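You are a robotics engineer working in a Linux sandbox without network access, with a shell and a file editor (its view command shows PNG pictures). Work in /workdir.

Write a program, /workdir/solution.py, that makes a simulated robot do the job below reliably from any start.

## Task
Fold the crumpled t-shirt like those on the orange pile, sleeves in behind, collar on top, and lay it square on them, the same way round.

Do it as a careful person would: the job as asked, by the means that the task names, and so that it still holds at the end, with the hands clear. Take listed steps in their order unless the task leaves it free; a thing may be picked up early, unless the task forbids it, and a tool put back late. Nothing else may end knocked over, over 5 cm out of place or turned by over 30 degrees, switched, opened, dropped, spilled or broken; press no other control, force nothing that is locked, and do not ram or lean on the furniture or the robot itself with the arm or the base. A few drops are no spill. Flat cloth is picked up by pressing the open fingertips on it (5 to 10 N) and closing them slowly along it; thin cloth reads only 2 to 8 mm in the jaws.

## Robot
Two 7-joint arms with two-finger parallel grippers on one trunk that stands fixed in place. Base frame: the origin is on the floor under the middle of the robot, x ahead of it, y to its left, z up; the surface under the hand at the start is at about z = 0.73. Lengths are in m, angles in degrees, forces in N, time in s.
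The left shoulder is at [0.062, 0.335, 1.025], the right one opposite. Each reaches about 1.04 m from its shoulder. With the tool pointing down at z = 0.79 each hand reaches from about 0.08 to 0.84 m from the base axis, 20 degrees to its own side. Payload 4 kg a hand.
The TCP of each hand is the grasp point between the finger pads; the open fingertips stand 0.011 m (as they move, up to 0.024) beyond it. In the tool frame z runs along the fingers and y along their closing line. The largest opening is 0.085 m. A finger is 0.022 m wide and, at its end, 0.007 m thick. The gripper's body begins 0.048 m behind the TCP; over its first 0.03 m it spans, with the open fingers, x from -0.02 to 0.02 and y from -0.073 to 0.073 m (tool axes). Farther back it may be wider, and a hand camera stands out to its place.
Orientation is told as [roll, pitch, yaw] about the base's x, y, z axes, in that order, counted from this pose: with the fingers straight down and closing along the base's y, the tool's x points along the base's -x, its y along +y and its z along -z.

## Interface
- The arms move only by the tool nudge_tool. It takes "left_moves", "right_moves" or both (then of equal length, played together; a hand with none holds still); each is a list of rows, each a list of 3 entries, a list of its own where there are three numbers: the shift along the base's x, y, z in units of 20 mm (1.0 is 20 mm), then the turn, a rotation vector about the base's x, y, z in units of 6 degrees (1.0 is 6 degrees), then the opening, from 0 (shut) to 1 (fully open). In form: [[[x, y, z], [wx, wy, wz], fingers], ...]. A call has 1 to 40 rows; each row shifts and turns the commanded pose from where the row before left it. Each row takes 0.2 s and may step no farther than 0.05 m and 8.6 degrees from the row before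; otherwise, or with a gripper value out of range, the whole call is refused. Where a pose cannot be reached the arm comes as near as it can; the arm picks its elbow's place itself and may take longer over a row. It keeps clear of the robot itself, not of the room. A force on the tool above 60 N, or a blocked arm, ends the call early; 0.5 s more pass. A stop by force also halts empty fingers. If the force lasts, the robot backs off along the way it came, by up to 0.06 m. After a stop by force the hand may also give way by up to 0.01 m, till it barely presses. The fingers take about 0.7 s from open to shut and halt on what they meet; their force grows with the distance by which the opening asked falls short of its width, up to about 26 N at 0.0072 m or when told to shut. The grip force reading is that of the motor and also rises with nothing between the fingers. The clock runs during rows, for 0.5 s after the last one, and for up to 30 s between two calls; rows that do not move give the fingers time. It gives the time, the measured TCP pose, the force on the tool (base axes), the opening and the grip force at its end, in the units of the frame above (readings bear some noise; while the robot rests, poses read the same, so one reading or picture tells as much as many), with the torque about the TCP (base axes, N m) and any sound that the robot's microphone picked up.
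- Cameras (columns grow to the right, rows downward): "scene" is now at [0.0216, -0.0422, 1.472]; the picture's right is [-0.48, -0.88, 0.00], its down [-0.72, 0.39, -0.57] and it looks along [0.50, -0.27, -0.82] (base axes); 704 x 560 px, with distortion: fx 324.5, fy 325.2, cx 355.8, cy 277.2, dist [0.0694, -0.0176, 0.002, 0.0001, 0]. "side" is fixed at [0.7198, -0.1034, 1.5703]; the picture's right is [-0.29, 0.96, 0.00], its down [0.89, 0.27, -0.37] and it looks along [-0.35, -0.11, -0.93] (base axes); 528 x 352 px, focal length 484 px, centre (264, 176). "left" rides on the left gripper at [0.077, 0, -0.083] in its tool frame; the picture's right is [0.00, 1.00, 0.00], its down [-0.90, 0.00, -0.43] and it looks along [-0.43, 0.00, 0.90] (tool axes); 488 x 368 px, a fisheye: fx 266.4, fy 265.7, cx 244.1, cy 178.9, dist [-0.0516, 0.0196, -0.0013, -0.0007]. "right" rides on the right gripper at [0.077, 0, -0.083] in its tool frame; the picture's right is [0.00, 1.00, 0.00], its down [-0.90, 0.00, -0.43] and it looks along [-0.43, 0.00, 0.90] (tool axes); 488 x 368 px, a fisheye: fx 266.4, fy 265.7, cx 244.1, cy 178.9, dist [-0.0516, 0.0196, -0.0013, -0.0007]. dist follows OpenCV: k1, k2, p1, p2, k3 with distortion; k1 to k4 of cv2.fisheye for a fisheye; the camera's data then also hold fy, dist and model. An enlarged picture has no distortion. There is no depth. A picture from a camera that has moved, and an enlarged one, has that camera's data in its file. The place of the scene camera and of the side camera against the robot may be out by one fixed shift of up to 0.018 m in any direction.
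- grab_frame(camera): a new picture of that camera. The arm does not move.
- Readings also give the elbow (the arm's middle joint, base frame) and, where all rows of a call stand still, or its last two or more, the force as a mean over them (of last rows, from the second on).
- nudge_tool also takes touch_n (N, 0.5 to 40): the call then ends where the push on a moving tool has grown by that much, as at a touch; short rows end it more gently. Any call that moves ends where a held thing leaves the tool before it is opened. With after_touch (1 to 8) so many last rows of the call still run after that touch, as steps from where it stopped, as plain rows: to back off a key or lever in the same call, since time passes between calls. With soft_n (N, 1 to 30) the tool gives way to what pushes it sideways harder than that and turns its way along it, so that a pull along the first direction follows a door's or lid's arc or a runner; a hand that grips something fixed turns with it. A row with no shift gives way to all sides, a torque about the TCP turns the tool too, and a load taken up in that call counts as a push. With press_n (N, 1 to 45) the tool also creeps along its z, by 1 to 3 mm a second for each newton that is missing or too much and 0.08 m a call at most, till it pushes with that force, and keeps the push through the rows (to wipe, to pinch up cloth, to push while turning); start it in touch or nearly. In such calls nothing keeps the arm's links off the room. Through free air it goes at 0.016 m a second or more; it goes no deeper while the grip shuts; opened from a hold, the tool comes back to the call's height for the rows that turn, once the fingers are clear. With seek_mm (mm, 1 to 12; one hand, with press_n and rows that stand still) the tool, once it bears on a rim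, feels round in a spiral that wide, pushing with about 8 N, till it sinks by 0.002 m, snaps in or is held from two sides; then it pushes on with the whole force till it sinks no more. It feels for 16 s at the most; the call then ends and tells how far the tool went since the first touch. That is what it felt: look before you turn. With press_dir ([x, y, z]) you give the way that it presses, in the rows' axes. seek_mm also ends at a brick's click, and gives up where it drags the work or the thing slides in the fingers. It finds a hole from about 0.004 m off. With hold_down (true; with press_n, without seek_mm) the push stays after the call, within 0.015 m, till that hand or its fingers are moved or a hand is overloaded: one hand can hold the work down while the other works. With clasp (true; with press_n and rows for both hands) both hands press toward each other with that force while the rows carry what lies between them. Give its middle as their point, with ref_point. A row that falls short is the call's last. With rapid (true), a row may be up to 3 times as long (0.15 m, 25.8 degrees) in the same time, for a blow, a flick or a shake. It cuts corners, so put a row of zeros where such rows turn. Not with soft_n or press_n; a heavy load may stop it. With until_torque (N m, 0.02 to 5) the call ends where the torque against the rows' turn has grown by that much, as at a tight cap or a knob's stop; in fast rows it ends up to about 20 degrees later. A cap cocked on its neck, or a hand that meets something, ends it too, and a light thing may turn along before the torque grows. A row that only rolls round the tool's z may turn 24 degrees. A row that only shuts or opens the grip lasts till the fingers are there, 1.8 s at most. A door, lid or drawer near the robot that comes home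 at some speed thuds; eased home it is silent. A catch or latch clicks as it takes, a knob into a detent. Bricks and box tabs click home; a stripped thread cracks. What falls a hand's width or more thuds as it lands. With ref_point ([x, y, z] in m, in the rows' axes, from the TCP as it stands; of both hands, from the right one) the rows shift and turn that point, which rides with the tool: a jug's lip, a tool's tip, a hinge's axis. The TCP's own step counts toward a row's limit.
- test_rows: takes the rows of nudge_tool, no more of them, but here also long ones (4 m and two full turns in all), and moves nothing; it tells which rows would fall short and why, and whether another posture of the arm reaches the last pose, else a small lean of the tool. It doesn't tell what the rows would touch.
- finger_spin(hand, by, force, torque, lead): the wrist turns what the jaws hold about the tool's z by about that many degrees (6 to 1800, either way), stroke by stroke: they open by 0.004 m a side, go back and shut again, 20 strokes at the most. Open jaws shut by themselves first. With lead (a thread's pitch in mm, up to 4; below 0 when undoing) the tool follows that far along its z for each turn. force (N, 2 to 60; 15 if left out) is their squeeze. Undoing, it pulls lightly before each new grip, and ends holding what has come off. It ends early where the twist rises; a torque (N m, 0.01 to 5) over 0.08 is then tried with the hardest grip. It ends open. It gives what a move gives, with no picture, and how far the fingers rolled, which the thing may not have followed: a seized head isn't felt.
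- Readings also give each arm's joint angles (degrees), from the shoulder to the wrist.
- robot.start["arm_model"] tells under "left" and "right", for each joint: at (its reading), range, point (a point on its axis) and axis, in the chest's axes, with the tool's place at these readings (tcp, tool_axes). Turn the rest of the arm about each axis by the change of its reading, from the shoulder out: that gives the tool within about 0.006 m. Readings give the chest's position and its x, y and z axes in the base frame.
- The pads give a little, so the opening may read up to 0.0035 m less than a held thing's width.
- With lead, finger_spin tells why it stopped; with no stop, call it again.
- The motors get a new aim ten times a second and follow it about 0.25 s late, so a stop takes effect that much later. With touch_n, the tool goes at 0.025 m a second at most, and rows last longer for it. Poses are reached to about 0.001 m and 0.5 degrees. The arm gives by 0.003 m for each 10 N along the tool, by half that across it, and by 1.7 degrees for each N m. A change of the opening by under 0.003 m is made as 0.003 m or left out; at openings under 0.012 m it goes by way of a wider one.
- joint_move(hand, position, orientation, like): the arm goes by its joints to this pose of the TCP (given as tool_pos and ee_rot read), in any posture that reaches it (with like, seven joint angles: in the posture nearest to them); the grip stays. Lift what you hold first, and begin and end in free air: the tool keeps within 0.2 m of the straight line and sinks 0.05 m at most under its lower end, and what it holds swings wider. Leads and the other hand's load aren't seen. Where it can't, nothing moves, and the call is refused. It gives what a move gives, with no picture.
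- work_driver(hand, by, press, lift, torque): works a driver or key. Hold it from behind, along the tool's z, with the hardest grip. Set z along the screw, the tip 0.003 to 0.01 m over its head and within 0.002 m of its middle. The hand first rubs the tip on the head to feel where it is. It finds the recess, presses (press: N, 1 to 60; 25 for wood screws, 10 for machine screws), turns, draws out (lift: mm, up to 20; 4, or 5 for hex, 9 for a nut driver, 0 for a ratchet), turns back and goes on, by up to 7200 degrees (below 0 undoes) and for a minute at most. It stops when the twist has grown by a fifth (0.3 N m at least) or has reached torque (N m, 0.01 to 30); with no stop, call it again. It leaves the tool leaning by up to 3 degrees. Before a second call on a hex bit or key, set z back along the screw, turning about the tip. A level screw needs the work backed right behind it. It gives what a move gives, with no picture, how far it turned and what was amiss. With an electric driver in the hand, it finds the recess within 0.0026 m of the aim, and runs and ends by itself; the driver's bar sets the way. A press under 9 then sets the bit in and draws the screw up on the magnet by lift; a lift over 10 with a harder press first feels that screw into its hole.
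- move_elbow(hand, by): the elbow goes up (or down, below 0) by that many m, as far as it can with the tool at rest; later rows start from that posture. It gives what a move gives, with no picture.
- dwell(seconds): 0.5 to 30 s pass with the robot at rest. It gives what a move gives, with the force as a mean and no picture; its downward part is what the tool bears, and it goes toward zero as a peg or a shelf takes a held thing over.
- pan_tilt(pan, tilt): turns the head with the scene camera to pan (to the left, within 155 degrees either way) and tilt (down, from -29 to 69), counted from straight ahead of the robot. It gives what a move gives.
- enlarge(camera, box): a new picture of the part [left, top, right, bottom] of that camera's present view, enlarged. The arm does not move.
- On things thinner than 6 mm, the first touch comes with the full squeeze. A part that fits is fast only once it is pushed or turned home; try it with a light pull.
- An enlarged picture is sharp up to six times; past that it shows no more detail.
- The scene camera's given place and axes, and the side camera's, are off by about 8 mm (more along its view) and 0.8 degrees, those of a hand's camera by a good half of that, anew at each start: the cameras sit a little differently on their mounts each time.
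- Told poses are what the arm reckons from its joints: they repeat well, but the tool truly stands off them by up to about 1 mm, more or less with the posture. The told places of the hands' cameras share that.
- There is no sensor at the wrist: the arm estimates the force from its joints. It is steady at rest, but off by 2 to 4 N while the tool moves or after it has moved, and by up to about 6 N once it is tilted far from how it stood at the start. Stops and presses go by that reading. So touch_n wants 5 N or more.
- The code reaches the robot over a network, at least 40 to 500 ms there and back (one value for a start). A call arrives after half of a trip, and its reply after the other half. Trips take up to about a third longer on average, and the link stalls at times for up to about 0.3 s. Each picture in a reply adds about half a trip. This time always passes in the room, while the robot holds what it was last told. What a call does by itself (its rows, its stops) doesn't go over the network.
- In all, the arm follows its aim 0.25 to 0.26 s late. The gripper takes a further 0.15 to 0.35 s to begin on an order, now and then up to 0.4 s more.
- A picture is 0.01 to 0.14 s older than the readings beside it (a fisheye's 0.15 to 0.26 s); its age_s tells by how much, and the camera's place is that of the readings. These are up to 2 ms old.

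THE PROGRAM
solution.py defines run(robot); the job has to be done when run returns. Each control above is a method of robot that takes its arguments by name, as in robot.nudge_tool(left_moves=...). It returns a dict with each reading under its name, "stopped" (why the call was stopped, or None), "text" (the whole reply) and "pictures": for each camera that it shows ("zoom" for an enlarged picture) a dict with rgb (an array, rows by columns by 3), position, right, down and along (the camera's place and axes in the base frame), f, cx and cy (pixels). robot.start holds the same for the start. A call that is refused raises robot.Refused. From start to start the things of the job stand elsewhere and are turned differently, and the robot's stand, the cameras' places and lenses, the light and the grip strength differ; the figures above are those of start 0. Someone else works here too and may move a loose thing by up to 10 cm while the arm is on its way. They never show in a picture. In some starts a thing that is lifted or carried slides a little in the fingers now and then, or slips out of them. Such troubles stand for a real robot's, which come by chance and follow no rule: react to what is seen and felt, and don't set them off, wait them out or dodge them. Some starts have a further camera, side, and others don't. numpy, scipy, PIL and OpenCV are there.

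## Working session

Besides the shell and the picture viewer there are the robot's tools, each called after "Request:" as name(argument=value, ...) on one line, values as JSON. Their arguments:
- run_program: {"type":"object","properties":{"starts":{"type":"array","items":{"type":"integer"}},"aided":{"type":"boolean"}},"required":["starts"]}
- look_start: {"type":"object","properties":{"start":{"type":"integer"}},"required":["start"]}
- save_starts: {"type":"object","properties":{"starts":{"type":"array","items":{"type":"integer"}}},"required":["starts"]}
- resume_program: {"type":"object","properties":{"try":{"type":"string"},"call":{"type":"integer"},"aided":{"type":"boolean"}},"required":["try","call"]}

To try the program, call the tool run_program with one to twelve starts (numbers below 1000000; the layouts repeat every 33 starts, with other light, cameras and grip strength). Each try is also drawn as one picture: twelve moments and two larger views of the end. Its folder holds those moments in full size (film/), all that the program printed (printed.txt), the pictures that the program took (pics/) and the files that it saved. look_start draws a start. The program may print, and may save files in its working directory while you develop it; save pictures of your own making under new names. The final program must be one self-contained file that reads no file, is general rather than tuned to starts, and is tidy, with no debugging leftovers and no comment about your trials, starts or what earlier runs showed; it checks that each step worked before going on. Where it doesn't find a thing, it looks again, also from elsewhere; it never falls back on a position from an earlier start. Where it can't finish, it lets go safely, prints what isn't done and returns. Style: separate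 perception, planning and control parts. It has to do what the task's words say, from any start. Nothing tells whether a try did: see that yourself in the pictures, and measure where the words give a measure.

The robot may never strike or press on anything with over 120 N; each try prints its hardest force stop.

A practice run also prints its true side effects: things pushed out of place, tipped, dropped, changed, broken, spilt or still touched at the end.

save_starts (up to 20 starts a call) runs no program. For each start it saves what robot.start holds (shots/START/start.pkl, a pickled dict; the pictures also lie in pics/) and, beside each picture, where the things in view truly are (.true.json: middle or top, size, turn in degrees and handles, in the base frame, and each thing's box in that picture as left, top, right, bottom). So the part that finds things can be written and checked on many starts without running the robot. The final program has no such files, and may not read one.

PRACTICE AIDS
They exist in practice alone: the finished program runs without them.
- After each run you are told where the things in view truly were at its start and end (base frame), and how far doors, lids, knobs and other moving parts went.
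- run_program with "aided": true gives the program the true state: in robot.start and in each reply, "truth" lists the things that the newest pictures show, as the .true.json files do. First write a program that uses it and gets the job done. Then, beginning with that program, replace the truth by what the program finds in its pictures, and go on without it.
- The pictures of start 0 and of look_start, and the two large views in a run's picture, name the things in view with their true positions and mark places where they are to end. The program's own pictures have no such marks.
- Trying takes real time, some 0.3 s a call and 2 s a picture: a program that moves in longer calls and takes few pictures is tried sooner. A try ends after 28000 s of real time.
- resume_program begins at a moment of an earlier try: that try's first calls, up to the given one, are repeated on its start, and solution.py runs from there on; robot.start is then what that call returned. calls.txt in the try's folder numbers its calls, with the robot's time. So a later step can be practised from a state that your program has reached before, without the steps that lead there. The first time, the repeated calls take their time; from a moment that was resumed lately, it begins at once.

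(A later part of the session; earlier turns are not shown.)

```bash
cd /workdir; cat dev/src/f_job.py
```

```text
# ---------------------------------------------------------------- the job

MOST_STEPS = 45
PANS = (-8, -35, 25)    # where the head looks for things, in this order
DRAW = 0.11             # how far beyond the site the shirt is laid, to be drawn back by its hem


class Stage(IntEnum):
    SPREAD, RIGHT_SIDE, LEFT_SIDE, HEM, TURN_OVER, STACK = range(6)


class Job:
    """The steps of the job, each of which looks at what the one before it left."""

    def __init__(self, robot):
        self.arms = Arms(robot)
        self.eyes = Eyes(self.arms)
        self.pile = self.site = None
        self.next_end = None    # where an end of the shirt was last laid down
        self.shakes = 0         # how often in a row it has been spread by its shoulders
        self.hangs = 0          # how often in a row it has been spread by a diagonal

    def survey(self):
        """Finds the pile and a place to work."""
        for hand in HANDS:
            self.arms.follow([{hand: replace(self.arms.pose(hand), position=READY[hand].position)}])
            if not self.arms.swing_to(hand, READY[hand]):
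                raise Setback(f"the {hand} arm cannot move")
        self.arms.park()
        for pan in PANS:
            plan = self.eyes.whole_table(pan)
            clothes = garments(plan)
            suns = [sun_on(garment) for garment in clothes if collar_heading(garment) is not None]
            if suns:
                break
        else:
            raise Setback("the pile is not in sight")
        sun, z = max(suns, key=lambda patch: patch.area), TABLE_Z + 0.06
        sun = self.eyes.calibrate(at_height(plan.view.shifted(sun.centre, plan.z, z), z))
        self.measure_pile(sun[:2], sun[2])
        self.site = choose_site(self.pile, *free_table(plan, clothes))

    def measure_pile(self, near, top):
        garment = self.eyes.printed_garment(near, top - 0.008)
        self.pile = packet_of(garment, collar_heading(garment), top)

    def shirt_in(self, plan):
        """The loose shirt in a plan, or None."""
        pile = self.pile.distance(plan.view.shifted(plan.grid, plan.z, self.pile.top)) < 0.012
        found = garments(plan, pile | (self.pile.distance(plan.grid) < 0.015))
        return max(found, key=lambda patch: patch.area) if found else None

    def find_shirt(self):
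        """Roughly where the loose shirt lies on the table, or None."""
        self.arms.park()
        shirts = (self.shirt_in(self.eyes.whole_table(pan)) for pan in PANS)
        return next((shirt.centre for shirt in shirts if shirt), None)

    def look_at_shirt(self, near, reach, z=TABLE_Z + 0.003):
        """The loose shirt from above, whole."""
        for _ in range(3):
            shirt = self.shirt_in(self.eyes.from_above(near, reach, z))
            if shirt is None:
                break
            if np.abs(shirt.points - near).max() < reach - 0.005:
                return shirt
            near, reach = (shirt.points.min(0) + shirt.points.max(0)) / 2, min(reach + 0.04, 0.25)
        raise Setback("the shirt is not in sight as a whole")

    def look_down(self, uv, reach, z=TABLE_Z + 0.003):
        """Clears the left hand away and looks at a place of the site."""
        self.arms.park(["left"])
        return self.look_at_shirt(self.site.world(uv), reach, z)

    def look_anew(self):
        """Searches for the loose shirt. If it lies on the pile or against it, takes it away from there."""
        near = self.find_shirt()
        if near is None:
            return self.spread_diagonal(Spot(self.pile.frame.origin, 180, z=self.pile.top + 0.004))
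        shirt = self.look_at_shirt(near, 0.16)
        if self.pile.distance(shirt.points).min() < 0.03:
            return self.spread_diagonal(end_spot(shirt, shirt.farthest(self.pile.corner(0, -1))))
        return shirt

    def hang_up(self, spot):
        """Lifts the shirt clear of the table by one spot. Gives the place and the yaw of the hand."""
        self.arms.pinch({"right": spot})
        hook = at_height(self.site.world((0.1, -0.14)), TABLE_Z + 0.55)
        yaw = easy_yaw("right", hook) + 45
        self.arms.carry([{"right": tip_pose("right", at_height(spot.xy, spot.z + 0.12), spot.yaw, 0.0)},
                         {"right": tip_pose("right", at_height((spot.xy + hook[:2]) / 2, spot.z + 0.36), yaw, 0.0)},
                         {"right": tip_pose("right", hook, yaw, 0.0)}], stride=0.045)
        return hook, yaw

    def sight_lowest(self, hook, yaw):
        """Turns the hanging shirt. The rays to its lowest tip and to the cloth above that, turned back to yaw 0."""
        self.arms.carry([{"right": tip_pose("right", hook, yaw, 0.0)}])
        view = self.eyes.view("left")
        upright = [[0, hook[1], 0], [0, 0, 1], [1, 0, 0]]
        seen = lowest_tip(Plan(view, (TABLE_Z + 0.29, hook[0]), 0.2, cell=0.0015, plane=upright))
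        if seen is None:
            raise Setback("no shirt hangs from the right hand")
        return [turned(np.array([view.position, point]), hook, -yaw) for point in seen]

    def take_lowest(self, hook, yaw):
        """Turns the shirt's lowest tip toward the left hand and takes it. Gives the length between the hands."""
        self.arms.follow([{"left": tip_pose("left", hook + [-0.05, 0.32, -0.33], 230, 1.0, (0, -25))}])
        middle = easy_yaw("right", hook)
        for deeper in (0.0, 0.01):
            self.arms.go({"left": tip_pose("left", hook + [0, 0.19, -0.385], 270, 1.0, (0, -65))})
            sights = [self.sight_lowest(hook, yaw), self.sight_lowest(hook, yaw - np.copysign(90, yaw - middle))]
            tip, bulk = (crossing(rays) for rays in zip(*sights))
            yaw = middle + np.clip(wrap(90 - heading(tip - bulk) - middle), -135, 135)
            eye, seen = self.sight_lowest(hook, yaw)[0]
            tip = eye + (seen - eye) * ((tip - eye) @ (seen - eye)) / length(seen - eye) ** 2
            place = turned(tip, hook, yaw) + [0, -0.015 - deeper, 0.008 + deeper]
            if self.arms.grasp("left", tip_pose("left", place, 270, 1.0, (0, -65))):
                return length(self.arms.pose("left").position - hook)
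        raise Setback("the left hand misses the shirt's lowest tip")

    def spread_diagonal(self, spot):
        """Hangs the shirt by one spot, takes its far end too, and lays it out between them."""
        self.next_end = None
        hook, yaw = self.hang_up(spot)
        span = self.take_lowest(hook, yaw)
        yaws, leans = {"left": 270, "right": 200}, {"left": 25, "right": 0}
        left, right = (self.arms.pose(hand).tip for hand in HANDS)
        yaw = (self.arms.pose("right").yaw + yaws["right"]) / 2
        halfway = {"left": tip_pose("left", left + [0.05, 0.13, 0.09], yaws["left"], 0.0, (0, -45)),
                   "right": tip_pose("right", right + [0.05, -0.03, -0.1], yaw, 0.0)}
        stations = laying(self.site.world((0.34, 0)), self.site.world((0.05, 0)), 0.27, TABLE_Z + 0.012)
        self.arms.carry([halfway] + [pair(place, z, 0, span, yaws, leans) for place, z in stations], stride=0.045)
        self.next_end = self.arms.pose("right" if span > 0.345 else "left").tip[:2]
        self.arms.release(HANDS, (-0.02, 0))
        return self.look_down((0.16, 0), 0.24)

    def spread_by_shoulders(self, holds):
        """Lifts the shirt by both shoulders, lets it hang open and draws it out beyond the site, collar last."""
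        self.next_end = None
        (left, left_uv), (right, right_uv) = holds["left"], holds["right"]
        middle, angle = (left + right) / 2, wrap(heading(left - right) - 90)
        yaws = {hand: nearest_yaw(hand, holds[hand][0], 90 + angle / 2) - angle / 2 for hand in HANDS}
        self.arms.pinch({hand: Spot(holds[hand][0], yaws[hand] + angle) for hand in HANDS})
        (depth, v), span = (left_uv + right_uv) / 2, length(left_uv - right_uv)
        last_angle, leans = wrap(heading(left_uv - right_uv) - 90), dict.fromkeys(HANDS, 0)
        stations = laying(self.site.world((DRAW - 0.05, v)), self.site.world((DRAW + depth, v)), depth + 0.015,
                          TABLE_Z + 0.014)
        self.arms.carry([pair(middle, TABLE_Z + 0.07, angle, length(left - right), yaws, leans),
                         pair((middle + stations[0][0]) / 2, TABLE_Z + 0.24, angle / 2, span, yaws, leans)]
                        + [pair(place, z, last_angle, span, yaws, leans) for place, z in stations])
        self.arms.release(HANDS, (0.03, 0))
        return self.look_down((DRAW + 0.16, 0), 0.24)

    def draw_by_hem(self, layout):
        """Draws the shirt onto the site by its hem, which unrolls a tucked collar and takes out pleats."""
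        frame, spots, ends = layout.frame, {}, {}
        for hand, side in SIDE.items():
            place = layout.inside_edge((0, side * 0.095), np.array([1.0, 0]), 0.022)
            spots[hand], ends[hand] = Spot(place, 180 + frame.angle, opening=0.25), self.site.world(frame.local(place))
        self.arms.slide(spots, ends)
        return self.look_down((0.17, 0), 0.24)

    def spread(self, shirt):
        """One step toward a shirt that lies flat on its face."""
        layout, face_up = fit_pattern(shirt), sun_on(shirt) is not None
        if (not face_up and layout.shows_hem(1) and layout.shows_hem(-1) and abs(wrap(layout.frame.angle)) < 20
                and self.site.local(layout.frame.origin)[0] > DRAW / 2):
            return self.draw_by_hem(layout)
        holds = None if face_up and layout.half_shown(1) > 0.85 else upper_holds(layout)
        if holds and self.shakes < (1 if face_up else 2):
            self.shakes, self.hangs = self.shakes + 1, 0
            return self.spread_by_shoulders(holds)
        self.shakes, self.hangs = 0, self.hangs + 1
        spot = hanging_spot(layout, self.next_end)
        if self.hangs % 3 == 0:
            spot = end_spot(shirt, shirt.farthest(spot.xy))
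        return self.spread_diagonal(spot)

    def fold_side(self, shirt, hand):
        """Folds a side and its sleeve onto the back: `hand` takes the cuff, the other one the hem's corner.
        The second crease makes up for the first. The hands stop short by what the pinches have gathered."""
        layout, side, other = fit_pattern(shirt), SIDE[hand], HANDS[1 - HANDS.index(hand)]
        frame, inward = layout.frame, np.array([0.0, -side])
        cuff = layout.inside_edge(CUFF_MIDDLE * [1, side], inward, 0.011)
        seam = frame.local(layout.inside_edge((0.06, side * HEM_CORNER[1]), inward, 0.011))[1]
        corner = layout.inside_edge((0, seam), np.array([1.0, 0]), 0.016)
        spots = {hand: Spot(cuff, 180 + frame.angle), other: Spot(corner, 180 + frame.angle, 12 * frame.axes[0])}
        creases = (self.pile.size[1] - np.array([0.004, 0.018])) / 2
        if hand == "left":
            creases += np.clip(creases + borders(shirt, frame, [0.25, 0.05])[0], -0.01, 0.01)
        travel = {hand: 2 * (side * frame.local(cuff)[1] - creases[0]) - 0.037,
                  other: 2 * (HEM_CORNER[1] - creases[1]) - 0.05}
        ends = {name: spot.xy + travel[name] * inward @ frame.axes for name, spot in spots.items()}
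        self.arms.pinch(spots)
        self.arms.carry(folding(spots, ends, TABLE_Z + 0.02), stride=0.03)
        self.arms.release(HANDS, 0.02 * inward @ frame.axes, 0.45)
        return self.look_down((0.17, 0), 0.24)

    def fold_hem(self, shirt):
        """Folds the lower half of the strip onto the back."""
        strip = packet_of(shirt, self.site.angle, TABLE_Z)
        layout = Layout(shirt, Frame(strip.corner(-1, 0), strip.frame.angle))
        frame, spots, ends = layout.frame, {}, {}
        for (hand, side), border in zip(SIDE.items(), borders(shirt, frame, [0.03])[::-1, 0]):
            v = side * max(side * border - 0.02, 0.052)
            place = layout.inside_edge((0, v), np.array([1.0, 0]), 0.012)
            spots[hand] = Spot(place, 180 + side * 90 + frame.angle, -side * 15 * frame.axes[1])
            ends[hand] = frame.world((strip.size[0] - 0.027, v))
        self.arms.pinch(spots)
        self.arms.carry(folding(spots, ends, TABLE_Z + 0.03), stride=0.03)
        self.arms.release(HANDS, 0.02 * frame.axes[0], 0.5)
        return self.look_down((0.25, 0), 0.16, TABLE_Z + 0.012)

    def turn_over(self, shirt):
        """Lifts the packet by its fold and draws it out face up, the collar toward the robot."""
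        packet = packet_of(shirt, self.site.angle, TABLE_Z)
        layout = Layout(shirt, Frame(packet.corner(-1, 0), packet.frame.angle))
        frame, v = layout.frame, max(packet.size[1] / 2 - 0.02, 0.055)
        yaws, leans = {"left": 270, "right": 90}, dict.fromkeys(HANDS, 15)
        places = {hand: layout.inside_edge((0, side * v), np.array([1.0, 0]), 0.008) for hand, side in SIDE.items()}
        self.arms.pinch({hand: Spot(places[hand], yaws[hand] + frame.angle, -side * 15 * frame.axes[1], 0.45)
                         for hand, side in SIDE.items()})
        middle = (places["left"] + places["right"]) / 2
        lifting = [pair(middle + u * frame.axes[0], TABLE_Z + z, frame.angle, 2 * v, yaws, leans)
                   for u, z in ((0, 0.03), (0.01, 0.09), (0.02, 0.145), (0.01, 0.195))]
        lowering = [pair(self.site.world((u, -0.02)), TABLE_Z + z, 0, 2 * v, yaws, leans) for u, z in
                    ((-0.03, 0.19), (-0.01, 0.15), (0.04, 0.12), (0.095, 0.07), (0.13, 0.035), (0.18, 0.025))]
        self.arms.carry(lifting + lowering, stride=0.03)
        self.arms.release(HANDS, (0.01, 0), 0.6)
        return self.look_down((0.13, -0.02), 0.16, TABLE_Z + 0.012)

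    def tow(self, packet):
        """Tows the packet round by a corner of its fold and up onto the pile."""
        place = Layout(packet.garment, packet.frame).inside_edge(-packet.size / 2, unit(45), 0.018)
        way = wrap(packet.frame.angle - 135)
        stations = towing(place, way, self.pile.frame.world(packet.frame.local(place) + 0.006),
                          self.pile.frame.angle - 133)
        self.arms.pinch({"right": Spot(place, way + 270, opening=0.45)})
        steps = []
        for xy, way in stations[1:]:
            z = np.interp(self.pile.distance(xy), [0, 0.1], [self.pile.top + 0.064, TABLE_Z + 0.018])
            z = min(z, self.pile.top + 0.04 + 0.4 * length(xy - stations[-1][0]))
            steps.append({"right": tip_pose("right", at_height(xy, z), way + 270, 0.0)})
        self.arms.follow(steps, stride=0.03)
        self.arms.release(["right"], opening=0.55)

    def pull(self, spot, shift):
        """Pinches the packet on the pile and draws it a little way."""
        self.arms.pinch({"right": spot})
        poses = [tip_pose("right", at_height(spot.xy + share * shift, spot.z + 0.02), spot.yaw, 0.0)
                 for share in (0.2, 1)]
        self.arms.follow([{"right": pose} for pose in poses], stride=0.012)
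        self.arms.release(["right"], opening=0.5)

    def stack(self, shirt):
        """Lays the packet on the pile, and pulls it straight until it lies square."""
        packet = packet_of(shirt, collar_heading(shirt), TABLE_Z)
        self.measure_pile(self.pile.frame.origin, self.pile.top)
        self.tow(packet)
        for allowed in (0.013, 0.015, 0.017, 0.02):
            stack = self.eyes.printed_garment(self.pile.frame.origin, self.pile.top + 0.012)
            frame = packet.seen_again(stack)
            error = np.abs(corner_errors(frame, self.pile)[1]).max()
            if error < allowed:
                break
            if error > 0.09 or allowed == 0.02:
                raise Setback("the shirt will not lie square on the pile")
            self.pull(*squaring(frame, packet.size, self.pile))
        if self.pile.distance(stack.points).max() > 0.025:
            raise Setback("a part of the shirt sticks out from the pile")
        if not 0.004 < self.eyes.height_of_print(stack) - self.pile.top < 0.04:
            raise Setback("the shirt does not lie flat on the pile")

    def is_ready_for(self, stage, shirt):
        """Whether the shirt lies as it has to for a stage of the work."""
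        width, face_up = self.pile.size[1], collar_heading(shirt)
        if stage == Stage.SPREAD:
            return True
        if (face_up is not None) != (stage == Stage.STACK):
            return False
        if stage in (Stage.RIGHT_SIDE, Stage.LEFT_SIDE):
            layout = fit_pattern(shirt)
            placed = abs(wrap(layout.frame.angle)) < 15 and length(layout.frame.origin - self.site.origin) < DRAW / 2
            right = layout.is_flat(-1) if stage == Stage.RIGHT_SIDE else layout.is_folded(-1, width / 2 - 0.005)
            return placed and right and layout.is_flat(1)
        packet = packet_of(shirt, face_up or self.site.angle, TABLE_Z)
        size = np.array([0.35 if stage == Stage.HEM else self.pile.size[0] + 0.008, width - 0.002])
        return bool(np.all(np.abs(packet.size - size) < 0.024)) and packet.bulge < 0.015

    def let_go(self):
        """Frees the hands without dropping the shirt: what hangs is laid down on the site first."""
        shut = [hand for hand in HANDS if self.arms.opening[hand] == 0]
        carriers = [hand for hand in shut if self.arms.holding(hand) and self.arms.pose(hand).tip[2] > TABLE_Z + 0.05]
        carrier = carriers[-1] if carriers else None
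        if others := [hand for hand in shut if hand != carrier]:
            self.arms.release(others)
        if carrier:
            self.arms.park([hand for hand in HANDS if hand != carrier])
            stations = laying(self.site.world((0.3, 0)), self.site.world((0.05, 0)),
                              self.arms.pose(carrier).tip[2] - TABLE_Z, TABLE_Z + 0.03)
            self.arms.follow([{carrier: tip_pose(carrier, at_height(xy, z), 180, 0.0)} for xy, z in stations[1:]])
            self.next_end = self.arms.pose(carrier).tip[:2]
            self.arms.release([carrier])

    def work(self):
        """Goes through the stages. One that miscarries is done again, or the shirt is spread out anew.
        True once the shirt has been seen to lie square on the pile."""
        steps = {Stage.SPREAD: self.spread, Stage.RIGHT_SIDE: lambda shirt: self.fold_side(shirt, "right"),
                 Stage.LEFT_SIDE: lambda shirt: self.fold_side(shirt, "left"), Stage.HEM: self.fold_hem,
                 Stage.TURN_OVER: self.turn_over, Stage.STACK: self.stack}
        stage, shirt = Stage.SPREAD, None
        for _ in range(MOST_STEPS):
            try:
                self.let_go()
                if self.site is None:
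                    self.survey()
                shirt = shirt or self.look_anew()
                stage = next(candidate for candidate in (min(stage + 1, Stage.STACK), stage, Stage.SPREAD)
                             if self.is_ready_for(candidate, shirt))
                shirt = steps[stage](shirt)
                if stage == Stage.STACK:
                    return True
            except Setback as reason:
                print(f"Trying again, as {reason}.")
                shirt = None
        return False

    def leave(self):
        """Ends with the hands empty and clear of everything."""
        try:
            self.let_go()
            self.arms.park()
        except Setback as reason:
            print(f"The hands are not parked, as {reason}.")
```

```bash
cd /workdir; cat dev/src/c_find.py dev/src/c_fit.py
```

```text
# ---------------------------------------------------------------- perception: things

def is_warm(plan):
    """Orange or yellow, also where the picture is overexposed."""
    return (plan.red + plan.yellow > 0.55) | ((plan.rgb[..., 0] > 245) & (plan.yellow > 0.28))


def garments(plan, leave_out=False, least_area=0.005):
    """The orange garments in a plan, with their print filled in."""
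    warm = is_warm(plan) & (plan.red < 1.2 * plan.yellow + 0.3) & np.logical_not(leave_out)
    orange = warm & (plan.red > 0.38)
    found = plan.patches(ndimage.binary_fill_holes(plan.opened(warm, 0.002)), least_area)
    return [patch for patch in found if orange[patch.mask].mean() > 0.35]


def sun_on(garment):
    """The yellow disc of the print, if it shows."""
    plan = garment.plan
    yellow = garment.mask & (plan.red < 0.5 * np.median(plan.red[garment.mask])) & is_warm(plan)
    discs = plan.patches(plan.opened(yellow, 0.005), 0.0002)
    return max(discs, key=lambda disc: disc.area) if discs else None


def collar_heading(garment):
    """Which way the collar lies from the print: the sun stands over the waves. None unless both show."""
    sun = sun_on(garment)
    if sun is None:
        return None
    rays = np.array([unit(angle) for angle in range(0, 360, 5)])
    waves = sum(garment.plan.sample(~is_warm(garment.plan), sun.centre + radius * rays)
                for radius in (0.035, 0.04, 0.045, 0.05))
    return heading(-waves @ rays) if waves.sum() > 15 else None


def print_frame(garment):
    """A frame on the sun of the print, with u toward the collar."""
    return Frame(sun_on(garment).centre, collar_heading(garment))


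@dataclass(frozen=True)
class Packet:
    """A folded shirt: a frame in its middle with u toward the collar, its length and width, and its top's height.
    `bulge` is how far anything sticks out at its sides."""
    garment: Patch
    frame: Frame
    size: np.ndarray
    top: float
    bulge: float = 0.0

    def corner(self, along, across):
        return self.frame.world(self.size / 2 * [along, across])

    def distance(self, xy):
        return np.linalg.norm(np.maximum(np.abs(self.frame.local(xy)) - self.size / 2, 0), axis=-1)

    def seen_again(self, garment):
        """Its frame after a move, going by its print on top of a garment or a pile."""
        before, now = print_frame(self.garment), print_frame(garment)
        return Frame(now.world(before.local(self.frame.origin)), wrap(self.frame.angle + now.angle - before.angle))


def borders(garment, frame, stations):
    """The v of the right and of the left border at each station along u."""
    across = np.arange(-0.25, 0.25, 0.001)
    inside = garment.plan.sample(garment.mask, frame.world(np.stack(np.meshgrid(stations, across), -1))) > 0.5
    return np.array([across[inside.argmax(0)], across[-1 - inside[::-1].argmax(0)]])


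def packet_of(garment, rough_angle, top):
    """The box of a folded garment, along its line of symmetry."""
    ring, turns = garment.outline(), np.arange(10.0, 171.0, 10.0)
    sine = np.sin(np.radians(turns))

    def lopsidedness(angle):
        excess = np.max(ring @ unit(angle + turns), 0) - np.max(ring @ unit(angle - turns), 0)
        return np.sum(np.abs(excess - sine * (excess @ sine) / (sine @ sine)))

    frame = Frame(garment.centre, float(min(rough_angle + np.arange(-20, 20.1, 0.5), key=lopsidedness)))
    (near, right), (far, left) = frame.local(ring).min(0), frame.local(ring).max(0)
    sides = np.median(borders(garment, frame, np.linspace(near + 0.02, far - 0.035, 30)), axis=1)
    return Packet(garment, Frame(frame.world([(near + far) / 2, sides.mean()]), frame.angle),
                  np.array([far - near, sides[1] - sides[0]]), top, max(sides[0] - right, left - sides[1]))


def locate_and_calibrate(sightings, guess):
    """From (picture, pixel) pairs of one point: that point, the camera's mount and the worst misfit in pixels."""
    spread = np.array([0.003] * 3 + [np.radians(0.3)] * 3)

    def misfit(x):
        seen = [View(picture, x[3:] * spread).project(x[:3]) - pixel for picture, pixel in sightings]
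        return np.r_[np.ravel(seen) / 0.4, x[3:]]

    fit = least_squares(misfit, np.r_[guess, np.zeros(6)], x_scale=[0.003] * 3 + [1] * 6)
    return fit.x[:3], fit.x[3:] * spread, 0.4 * np.abs(fit.fun[:-6]).max()


def free_table(plan, clothes):
    """The x of the table's front edge, and the y of the first thing that stands to the left of the clothes."""
    cloth = np.any([patch.mask for patch in clothes], axis=0)
    away = ndimage.distance_transform_edt(~cloth) * plan.cell
    tint = (plan.red + plan.yellow)[(away > 0.02) & (away < 0.08) & plan.seen]
    bare = plan.opened(plan.seen & (plan.red + plan.yellow < 0.5 * np.percentile(tint, 35)), 0.015)
    top = np.vstack([patch.points for patch in plan.patches(bare, 0.02) if away[patch.mask].min() < 0.12])
    lowest = min(patch.centre[1] for patch in clothes)
    lane = top[(top[:, 1] > lowest) & (top[:, 1] < lowest + 0.6)]
    front = float(np.percentile(lane[:, 0], 0.5))
    others = plan.world(np.argwhere(plan.opened(is_warm(plan) & (away > 0.02), 0.004)))
    others = others[(others[:, 0] > front + 0.05) & (others[:, 0] < 0.85) & (others[:, 1] > lowest + 0.3)]
    return front, float(others[:, 1].min()) if len(others) else np.inf


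@dataclass(frozen=True)
class Corner:
    """A corner of an outline. Its edges are unit vectors away from it; `runs` tells how far they stay straight."""
    point: np.ndarray
    edges: np.ndarray
    runs: tuple
    flaw: float


def corners_of(patch, widest=120.0):
    """The sharp corners that stick out of an outline."""
    ring = patch.outline()
    arms = [[np.roll(ring, -sign * step, 0) for step in (6, 15, 24)] for sign in (1, -1)]
    edges = np.stack([(far - near) / np.linalg.norm(far - near, axis=1)[:, None] for near, _, far in arms], 1)
    sine = cross(edges[:, 0], edges[:, 1])
    angle = np.degrees(np.arctan2(sine, np.sum(edges[:, 0] * edges[:, 1], 1)))
    meet = arms[0][0] + edges[:, 0] * (cross(arms[1][0] - arms[0][0], edges[:, 1]) / np.maximum(sine, 0.1))[:, None]
    bend = sum(np.linalg.norm(middle - (near + far) / 2, axis=1) for near, middle, far in arms)
    flaw = np.linalg.norm(meet - ring, axis=1) / 0.003 + bend / 0.002
    flaw[(angle < 35) | (angle > widest)] = np.inf
    found = []
    for k in np.flatnonzero((flaw == ndimage.minimum_filter1d(flaw, 31, mode="wrap")) & (flaw < 4)):
        runs = tuple(straight_run(np.roll(ring, -k, 0)[::sign][3:]) for sign in (1, -1))
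        found.append(Corner((meet[k] + ring[k]) / 2, edges[k], runs, float(flaw[k])))
    return found


def straight_run(border):
    """How far a border runs before it turns off."""
    for end in range(12, min(len(border), 260), 3):
        chord = border[end] - border[0]
        if np.abs(cross(border[:end] - border[0], chord)).max() > (0.002 + 0.03 * length(chord)) * length(chord):
            break
    return length(border[end] - border[0])


def stitching(plan, corner, k):
    """How much darker the cloth is where a hem's stitches would run along one edge of a corner."""
    edge, other = corner.edges[k], corner.edges[1 - k]
    inward = other - (other @ edge) * edge
    offsets = np.arange(0.005, 0.0205, 0.0005)
    spots = (corner.point + np.arange(0.006, 0.03, 0.002)[:, None, None] * edge
             + offsets[None, :, None] * inward / length(inward))
    profile = np.median(plan.sample(plan.light, spots), axis=0)
    return float(np.max(np.minimum(profile[:-12], profile[12:]) - profile[6:-6]))


def hem_corners(garment):
    """The corners that may be the hem's, the likeliest first, each with the hem as its first edge."""
    found, rated = corners_of(garment), []
    for corner in found:
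        lines = [stitching(garment.plan, corner, k) for k in (0, 1)]
        k = int(np.argmax(lines))
        hem, side = corner.edges[k], corner.edges[1 - k]
        cuff = any(length(other.point - corner.point - CUFF_WIDTH * hem) < 0.025 for other in found)
        merit = (min(lines[k] / 0.04, 2) + min(corner.runs[k], 0.1) / 0.05 + min(corner.runs[1 - k], 0.08) / 0.05
                 - corner.flaw - 4 * abs(hem @ side) - 4 * cuff)
        rated.append((merit, Corner(corner.point, np.array([hem, side]), corner.runs, corner.flaw)))
    return sorted(rated, key=lambda pair: -pair[0])


def mirrored(half):
    return np.vstack([half, half[-2:0:-1] * [1, -1]])


def along(corners, spacing=0.004):
    """Evenly spaced points on a line through some corners."""
    corners = np.asarray(corners, float)
    run = np.r_[0, np.cumsum(np.linalg.norm(np.diff(corners, axis=0), axis=1))]
    stations = np.linspace(0, run[-1], max(2, int(run[-1] / spacing) + 1))
    return np.stack([np.interp(stations, run, corners[:, k]) for k in (0, 1)], -1)


@cache
def pattern_depths():
    """How far inside the flat pattern each point of a 1 mm grid lies; the grid's middle is the pattern's origin."""
    inside = cv2.fillPoly(np.zeros((1201, 1201), np.uint8),
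                          [np.round(mirrored(PATTERN)[:, ::-1] * 1000 + 600).astype(np.int32)], 1) > 0
    return (ndimage.distance_transform_edt(inside) - ndimage.distance_transform_edt(~inside)) / 1000


def pattern_depth(uv):
    cells = np.clip(np.round(uv * 1000).astype(int) + 600, 0, 1200)
    return pattern_depths()[cells[..., 0], cells[..., 1]]


@dataclass(frozen=True)
class Layout:
    """A garment with the flat pattern laid over it. Side 1 is to the left, looking from the hem to the collar."""
    garment: Patch
    frame: Frame

    def depth(self, uv):
        return self.garment.plan.sample(self.garment.depth, self.frame.world(uv))

    def follows(self, corners, side, tolerance=0.009):
        """The share of a stretch of the pattern's border that the garment's border follows."""
        return float(np.mean(np.abs(self.depth(along(np.asarray(corners) * [1, side]))) < tolerance))

    def inside_edge(self, uv, inward, bite):
        """The point `bite` inside the garment's border, on a line through a point of the pattern's border."""
        line = np.asarray(uv) + np.arange(-0.03, 0.06, 0.001)[:, None] * inward
        return self.frame.world(line[np.argmax(self.depth(line) > 0)] + bite * inward)

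    def swung(self, side):
        """The pattern turned about the neck onto one shoulder, which may lie askew."""
        neck, angles = self.frame.world(PATTERN[-1]), self.frame.angle + np.array(sorted(range(-30, 31, 2), key=abs))
        layouts = [Layout(self.garment, Frame(Frame(neck, angle).world(-PATTERN[-1]), angle)) for angle in angles]
        return max(layouts, key=lambda layout: sum(layout.follows(PATTERN[4:], side, t) for t in (0.006, 0.012)))

    def shows_hem(self, side):
        """Whether a corner of the hem lies open, with the side seam above it."""
        return self.follows(PATTERN[:2], side, 0.014) > 0.7 and self.follows(PATTERN[1:3], side, 0.022) > 0.7

    def half_shown(self, side):
        """The share of one half's border that shows, from the hem's corner round the sleeve to the collar."""
        return self.follows(PATTERN[1:8], side, 0.014)

    def is_flat(self, side):
        """Whether one half lies spread out from the hem to the collar, with its sleeve sticking out."""
        sleeve = self.depth([[CUFF_MIDDLE[0], side * (ARMPIT[1] + 0.02)]])[0] > 0
        return self.shows_hem(side) and sleeve and self.follows(PATTERN[6:], side, 0.014) > 0.7

    def is_folded(self, side, crease):
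        """Whether one side is folded in along a straight crease."""
        border = side * borders(self.garment, self.frame, np.linspace(0.03, 0.29, 14))[(side + 1) // 2]
        return bool(np.all(np.abs(border - crease) < 0.028))


def fit_pattern(garment):
    """Lays the pattern, collar away from the robot, where it explains most of the outline and one half fits well."""
    ring = garment.outline(0.008) - garment.centre

    def best_of(angles, centre, reach, step, tolerance):
        shifts = np.arange(-reach, reach + step / 2, step)
        places = centre + np.stack(np.meshgrid(shifts, shifts), -1).reshape(-1, 2)
        rated = []
        for angle in angles:
            depth = pattern_depth(Frame(np.zeros(2), angle).local(ring) + places[:, None]) / tolerance
            merit = np.mean(1 / (1 + depth ** 2) - 0.5 * (depth < -2), axis=1)
            layout = Layout(garment, Frame(Frame(garment.centre, angle).world(-places[merit.argmax()]), float(angle)))
            rated.append((merit.max() + 0.4 * max(map(layout.half_shown, (1, -1))), layout))
        return max(rated, key=lambda entry: entry[0])[1]

    rough = best_of(np.arange(-72, 73, 4.0), np.array([0.17, 0.0]), 0.11, 0.008, 0.008).frame
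    return best_of(rough.angle + np.arange(-4, 4.1, 0.5), rough.local(garment.centre), 0.01, 0.001, 0.005)


def tip_near(garment, xy):
    """The end of a garment that sticks out toward xy, and the way into the cloth from there."""
    ring = garment.outline()
    ring = ring[np.linalg.norm(ring - xy, axis=1) < np.linalg.norm(ring - xy, axis=1).min() + 0.04]
    tip = ring[np.linalg.norm(ring - garment.centre, axis=1).argmax()]
    inward = garment.points[np.linalg.norm(garment.points - tip, axis=1) < 0.04].mean(0) - tip
    return tip, inward / length(inward)


def lowest_tip(plan):
    """In an upright plan of a hanging garment: its lowest tip, and the middle of the cloth just above that."""
    found = garments(plan, least_area=0.002)
    if not found:
        return None
    points = max(found, key=lambda patch: patch.points[:, 0].max() + patch.area).points
    above = points[:, 0] - points[:, 0].min()
    return plan.in_space([points[above < 0.012].mean(0), points[above < 0.07].mean(0)])


def crossing(rays):
    """The point nearest to some rays, each given by two points."""
    ways = [(b - a) / length(b - a) for a, b in rays]
    across = [np.eye(3) - np.outer(way, way) for way in ways]
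    return np.linalg.solve(sum(across), sum(matrix @ a for matrix, (a, _) in zip(across, rays)))
```

```bash
cd /workdir; cat dev/dbg.py dev/e6.py dev/e7.py dev/g_run.py dev/ik.py dev/seq.py; ls runs | tail -30
```

```text
import pickle, time
T0=[time.time()]
def grid(plan,marks=()):
    im=plan.rgb.copy(); H,W=im.shape[:2]
    for k in range(-30,30):
        v=k*0.05; r,c=np.round(plan.cells([v,v])).astype(int)
        if 0<=r<H: cv2.putText(im,f'{v:.2f}',(2,r+4),0,0.4,(255,255,0),1); im[r,40::10]=(255,255,255)
        if 0<=c<W: cv2.putText(im,f'{v:.2f}',(c-16,12),0,0.4,(255,255,0),1); im[16::10,c]=(255,255,255)
    for m in marks:
        r,c=plan.cells(m[:2]); cv2.circle(im,(int(c),int(r)),3,(0,255,0),-1)
    return im
NS=[0]
def save(plan,name='',marks=(),**extra):
    NS[0]+=1; n=f'o_{NS[0]:02d}{name}'
    cv2.imwrite(n+'.png',grid(plan,marks)[...,::-1])
    pickle.dump(dict(picture=plan.view.picture,position=plan.view.position,axes=plan.view.axes,centre=plan.world(np.array(plan.rgb.shape[:2])/2),reach=plan.rgb.shape[0]*plan.cell/2,z=plan.z,cell=plan.cell,plane=plan.plane,**extra),open(n+'.pkl','wb'))
def show(A,tag,hands=HANDS):
    r=A.reading
    print(f"[{tag}] t={r['time_s']} real={time.time()-T0[0]:.0f} {r['stopped'] or ''}",*[f"| {h[0]} {np.round(A.pose(h).tip,3).tolist()} gap {r[h+'_finger_gap']}" for h in hands])
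def truth(r,say=True):
    for t in r.get('truth',[]):
        if 'crumpled' in t['name']:
            if say: print('   truth',t['own_corners'],t['neck'],'top',t['top_z'],'open',t['lies_open'])
            return t
Z=np.zeros(2)
def side(A,p,r=0.14,cam='scene'):
    v=View(A.robot.grab_frame(camera=cam)['pictures'][cam])
    A.robot.enlarge(camera=cam,box=v.box_round([np.array(p)+[a,b,c] for a in(-r,r) for b in (-r,r) for c in (-r/2,r/2)]))
_square=Eyes.from_above
def square(self,*a,**k):
    p=_square(self,*a,**k); save(p,'sq'); return p
Eyes.from_above=square
_wt=Eyes.whole_table
def wt(self,*a,**k):
    p=_wt(self,*a,**k); save(p,'scene'); return p
Eyes.whole_table=wt
_sw=Arms.swing_to
def sw(self,hand,pose):
    ok=_sw(self,hand,pose)
    with open('log.txt','a') as f: f.write(f"{self.reading['time_s']} swing {hand} {ok} L {q(self,'left')} R {q(self)}\n")
    if not ok: print('   swing',hand,ok,self.reading['time_s'],(self.reading['stopped'] or '')[:90])
    return ok
Arms.swing_to=sw
def cheat(J,c=None):
    c=c or max([t['centre'] for t in J.arms.robot.start['truth'] if 'folded' in t['name']],key=lambda c:c[2])
    J.pile=Packet(None,Frame(np.array(c[:2]),0.0),np.array([0.166,0.159]),0.786); J.site=choose_site(J.pile,c[0]-0.355,c[1]+0.725)

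_lt=lowest_tip
def lowest_tip(plan):
    r=_lt(plan); save(plan,'hang',[] if r is None else [p[[2,0]] for p in r]); return r
def pk(tag,p):
    print(f'   {tag} at {p.frame.origin.round(3)} ang {p.frame.angle:.1f} size {p.size.round(3)} bulge {p.bulge:.3f}'); return p
def q(A,hand='right'):
    r=A.reading; return f"{np.round(r[hand+'_tool_pos'],2).tolist()} yaw {A.pose(hand).yaw:.0f} q {np.round(r[hand+'_joint angles']).astype(int).tolist()} el {np.round(r[hand+'_elbow'],2).tolist()}"
_play=Arms.play
def play(self,tracks,**o):
    ok=_play(self,tracks,**o); r=self.reading
    miss={h:round(length(self.pose(h).position-t[-1].position),3) for h,t in tracks.items()}
    with open('log.txt','a') as f: f.write(f"{r['time_s']} {o} {miss} L {q(self,'left')} gap {r['left_finger_gap']} F {r['left_wrist_force']} R {q(self)} gap {r['right_finger_gap']} F {r['right_wrist_force']} {r['stopped'] or ''}\n")
    if not ok: print('   STOP',r['time_s'],r['stopped'][:100])
    elif max(miss.values())>0.015: print('   short',r['time_s'],miss)
    return ok
Arms.play=play
def trace(name):
    f=getattr(Job,name)
    def g(self,*a,**k):
        n=NS[0]; extra=''
        if name in('fold_hem','turn_over','stack'):
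            p=packet_of(a[0],collar_heading(a[0]) or 0,0.74); extra=f'{p.frame.angle:.0f} {(p.size*1000).round().astype(int)} b{p.bulge*1000:.0f}'
        print(f"{name.split('_')[-1]} o{n} t={self.arms.reading['time_s']:.0f} {extra}",flush=True); return f(self,*a,**k)
    setattr(Job,name,g)
for n in ('spread_diagonal','spread_by_shoulders','draw_by_hem','fold_side','fold_hem','turn_over','stack'): trace(n)
_tl=Job.take_lowest
def tl(self,*a):
    s=_tl(self,*a); side(self.arms,self.arms.pose('left').tip+[0,0,0.08],0.2); return s
Job.take_lowest=tl
_gr=Arms.grasp
def gr(self,*a):
    ok=_gr(self,*a)
    if not ok: print('   missed')
    return ok
Arms.grasp=gr
G={}
_tow=Job.tow
def tow(self,p): G['p']=p; G['J']=self; return _tow(self,p)
Job.tow=tow
_sa=Packet.seen_again
def sa(self,g):
    f=_sa(self,g); P=G['J'].pile
    print(f"   o{NS[0]} off {(P.frame.local(f.origin)*1000).round().astype(int)} {wrap(f.angle-P.frame.angle):.1f} over {P.distance(g.points).max()*1000:.0f}"); G['f']=f; return f
Packet.seen_again=sa
_pull=Job.pull
def pull(self,spot,shift):
    f=G['f']; print('   pull',(f.local(spot.xy)*1000).round().astype(int),(shift@f.axes.T*1000).round().astype(int)); return _pull(self,spot,shift)
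Job.pull=pull
_hp=Eyes.height_of_print
def hp(self,g):
    z=_hp(self,g); print(f"   height {z:.3f} pile {G['J'].pile.top:.3f}"); return z
Eyes.height_of_print=hp
MOST_STEPS=22
def run(robot):
    J=Job(robot); done=J.work(); print('DONE' if done else 'GAVE UP',J.arms.reading['time_s'])
    if done:
        rng=np.random.default_rng(int(J.arms.reading['time_s']*10)); P=J.pile; p=G['p']
        goal=replace(P,frame=Frame(P.frame.world([0,rng.choice([-0.014,0.014])]),P.frame.angle+rng.choice([-9,9])))
        try:
            for target in (goal,P):
                J.pull(*squaring(G['f'],p.size,target)); p.seen_again(J.eyes.printed_garment(P.frame.origin,P.top+0.012))
        except Setback as e: print(e)
    J.leave()


def run(robot):
    job = Job(robot)
    done = job.work()
    job.leave()
    print("The shirt lies folded on the pile." if done else "Not done: the shirt does not lie folded on the pile.")
exec(open('/workdir/dev/off.py').read())
M=pickle.load(open('/workdir/shots/0/start.pkl','rb'))['arm_model']
CH=np.array([0,0,1.0247])
def fk(h,q):
    m=M[h]; R=np.eye(3); t=np.zeros(3); pts=[]
    for k,a in enumerate(q):
        j={n:m[n][k] for n in ('point','axis','at')}
        p=np.array(j['point']); pts.append(R@p+t+CH)
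        r=Rotation.from_rotvec(np.array(j['axis'])*np.radians(a-j['at'])).as_matrix()
        t=R@(p-r@p)+t; R=R@r
    return R@np.array(m['tcp'])+t+CH,R@np.array(m['tool_axes']).T,pts
def ik(h,pose,sw=0):
    az,s=easy_yaw(h,pose.position)-180,1 if h=='right' else -1
    q0=np.array([s*az,25,sw,90,0,65,s*(pose.yaw-az-180)],float)
    Rt=pose.rotation.as_matrix()@np.diag([-1,1,-1])
    def f(q):
        p,R,_=fk(h,q); return np.r_[(p-pose.position)*1000,Rotation.from_matrix(R@Rt.T).as_rotvec(degrees=True),(q[2]-sw)*0.1]
    r=least_squares(f,q0); return r.x.round(0).astype(int).tolist(),round(float(np.abs(r.fun[:6]).max()),1)
# seq.py run size cols start:first-last ... : the 'sq' looks of some starts (from o_04 on)
import sys,glob,cv2
sys.path.insert(0,'/workdir/dev')
from sheet import sheet
size,cols=int(sys.argv[2]),int(sys.argv[3]); fs=[]
for it in sys.argv[4:]:
    s,_,r=it.partition(':'); a,_,b=(r or '5-999').partition('-'); b=b or a
    fs+=[(s,f) for f in sorted(glob.glob(f'/workdir/runs/{sys.argv[1]}_start{s}/o_*sq.png'),key=lambda f:int(f.split('/o_')[1][:-6])) if int(a)<=int(f.split('/o_')[1][:-6])<=int(b)]
ims=[cv2.resize(cv2.imread(f)[...,::-1],(size,size),interpolation=cv2.INTER_AREA) for _,f in fs]
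for im,(s,f) in zip(ims,fs): cv2.putText(im,s+':'+f.split('/o_')[1][:-6],(40,size-8),0,0.6,(255,255,255),2)
sheet(ims,cols,'/workdir/dev/v/a.png',1)
028_start7
028_start8
029_start7
030_start7
031_start100
031_start101
031_start102
031_start103
031_start104
031_start105
032_start8
033_start8
034_start100
034_start102
034_start103
034_start104
034_start106
034_start107
034_start108
034_start109
035_start110
035_start111
035_start112
035_start113
035_start114
035_start115
035_start116
035_start117
035_start139
035_start142
```

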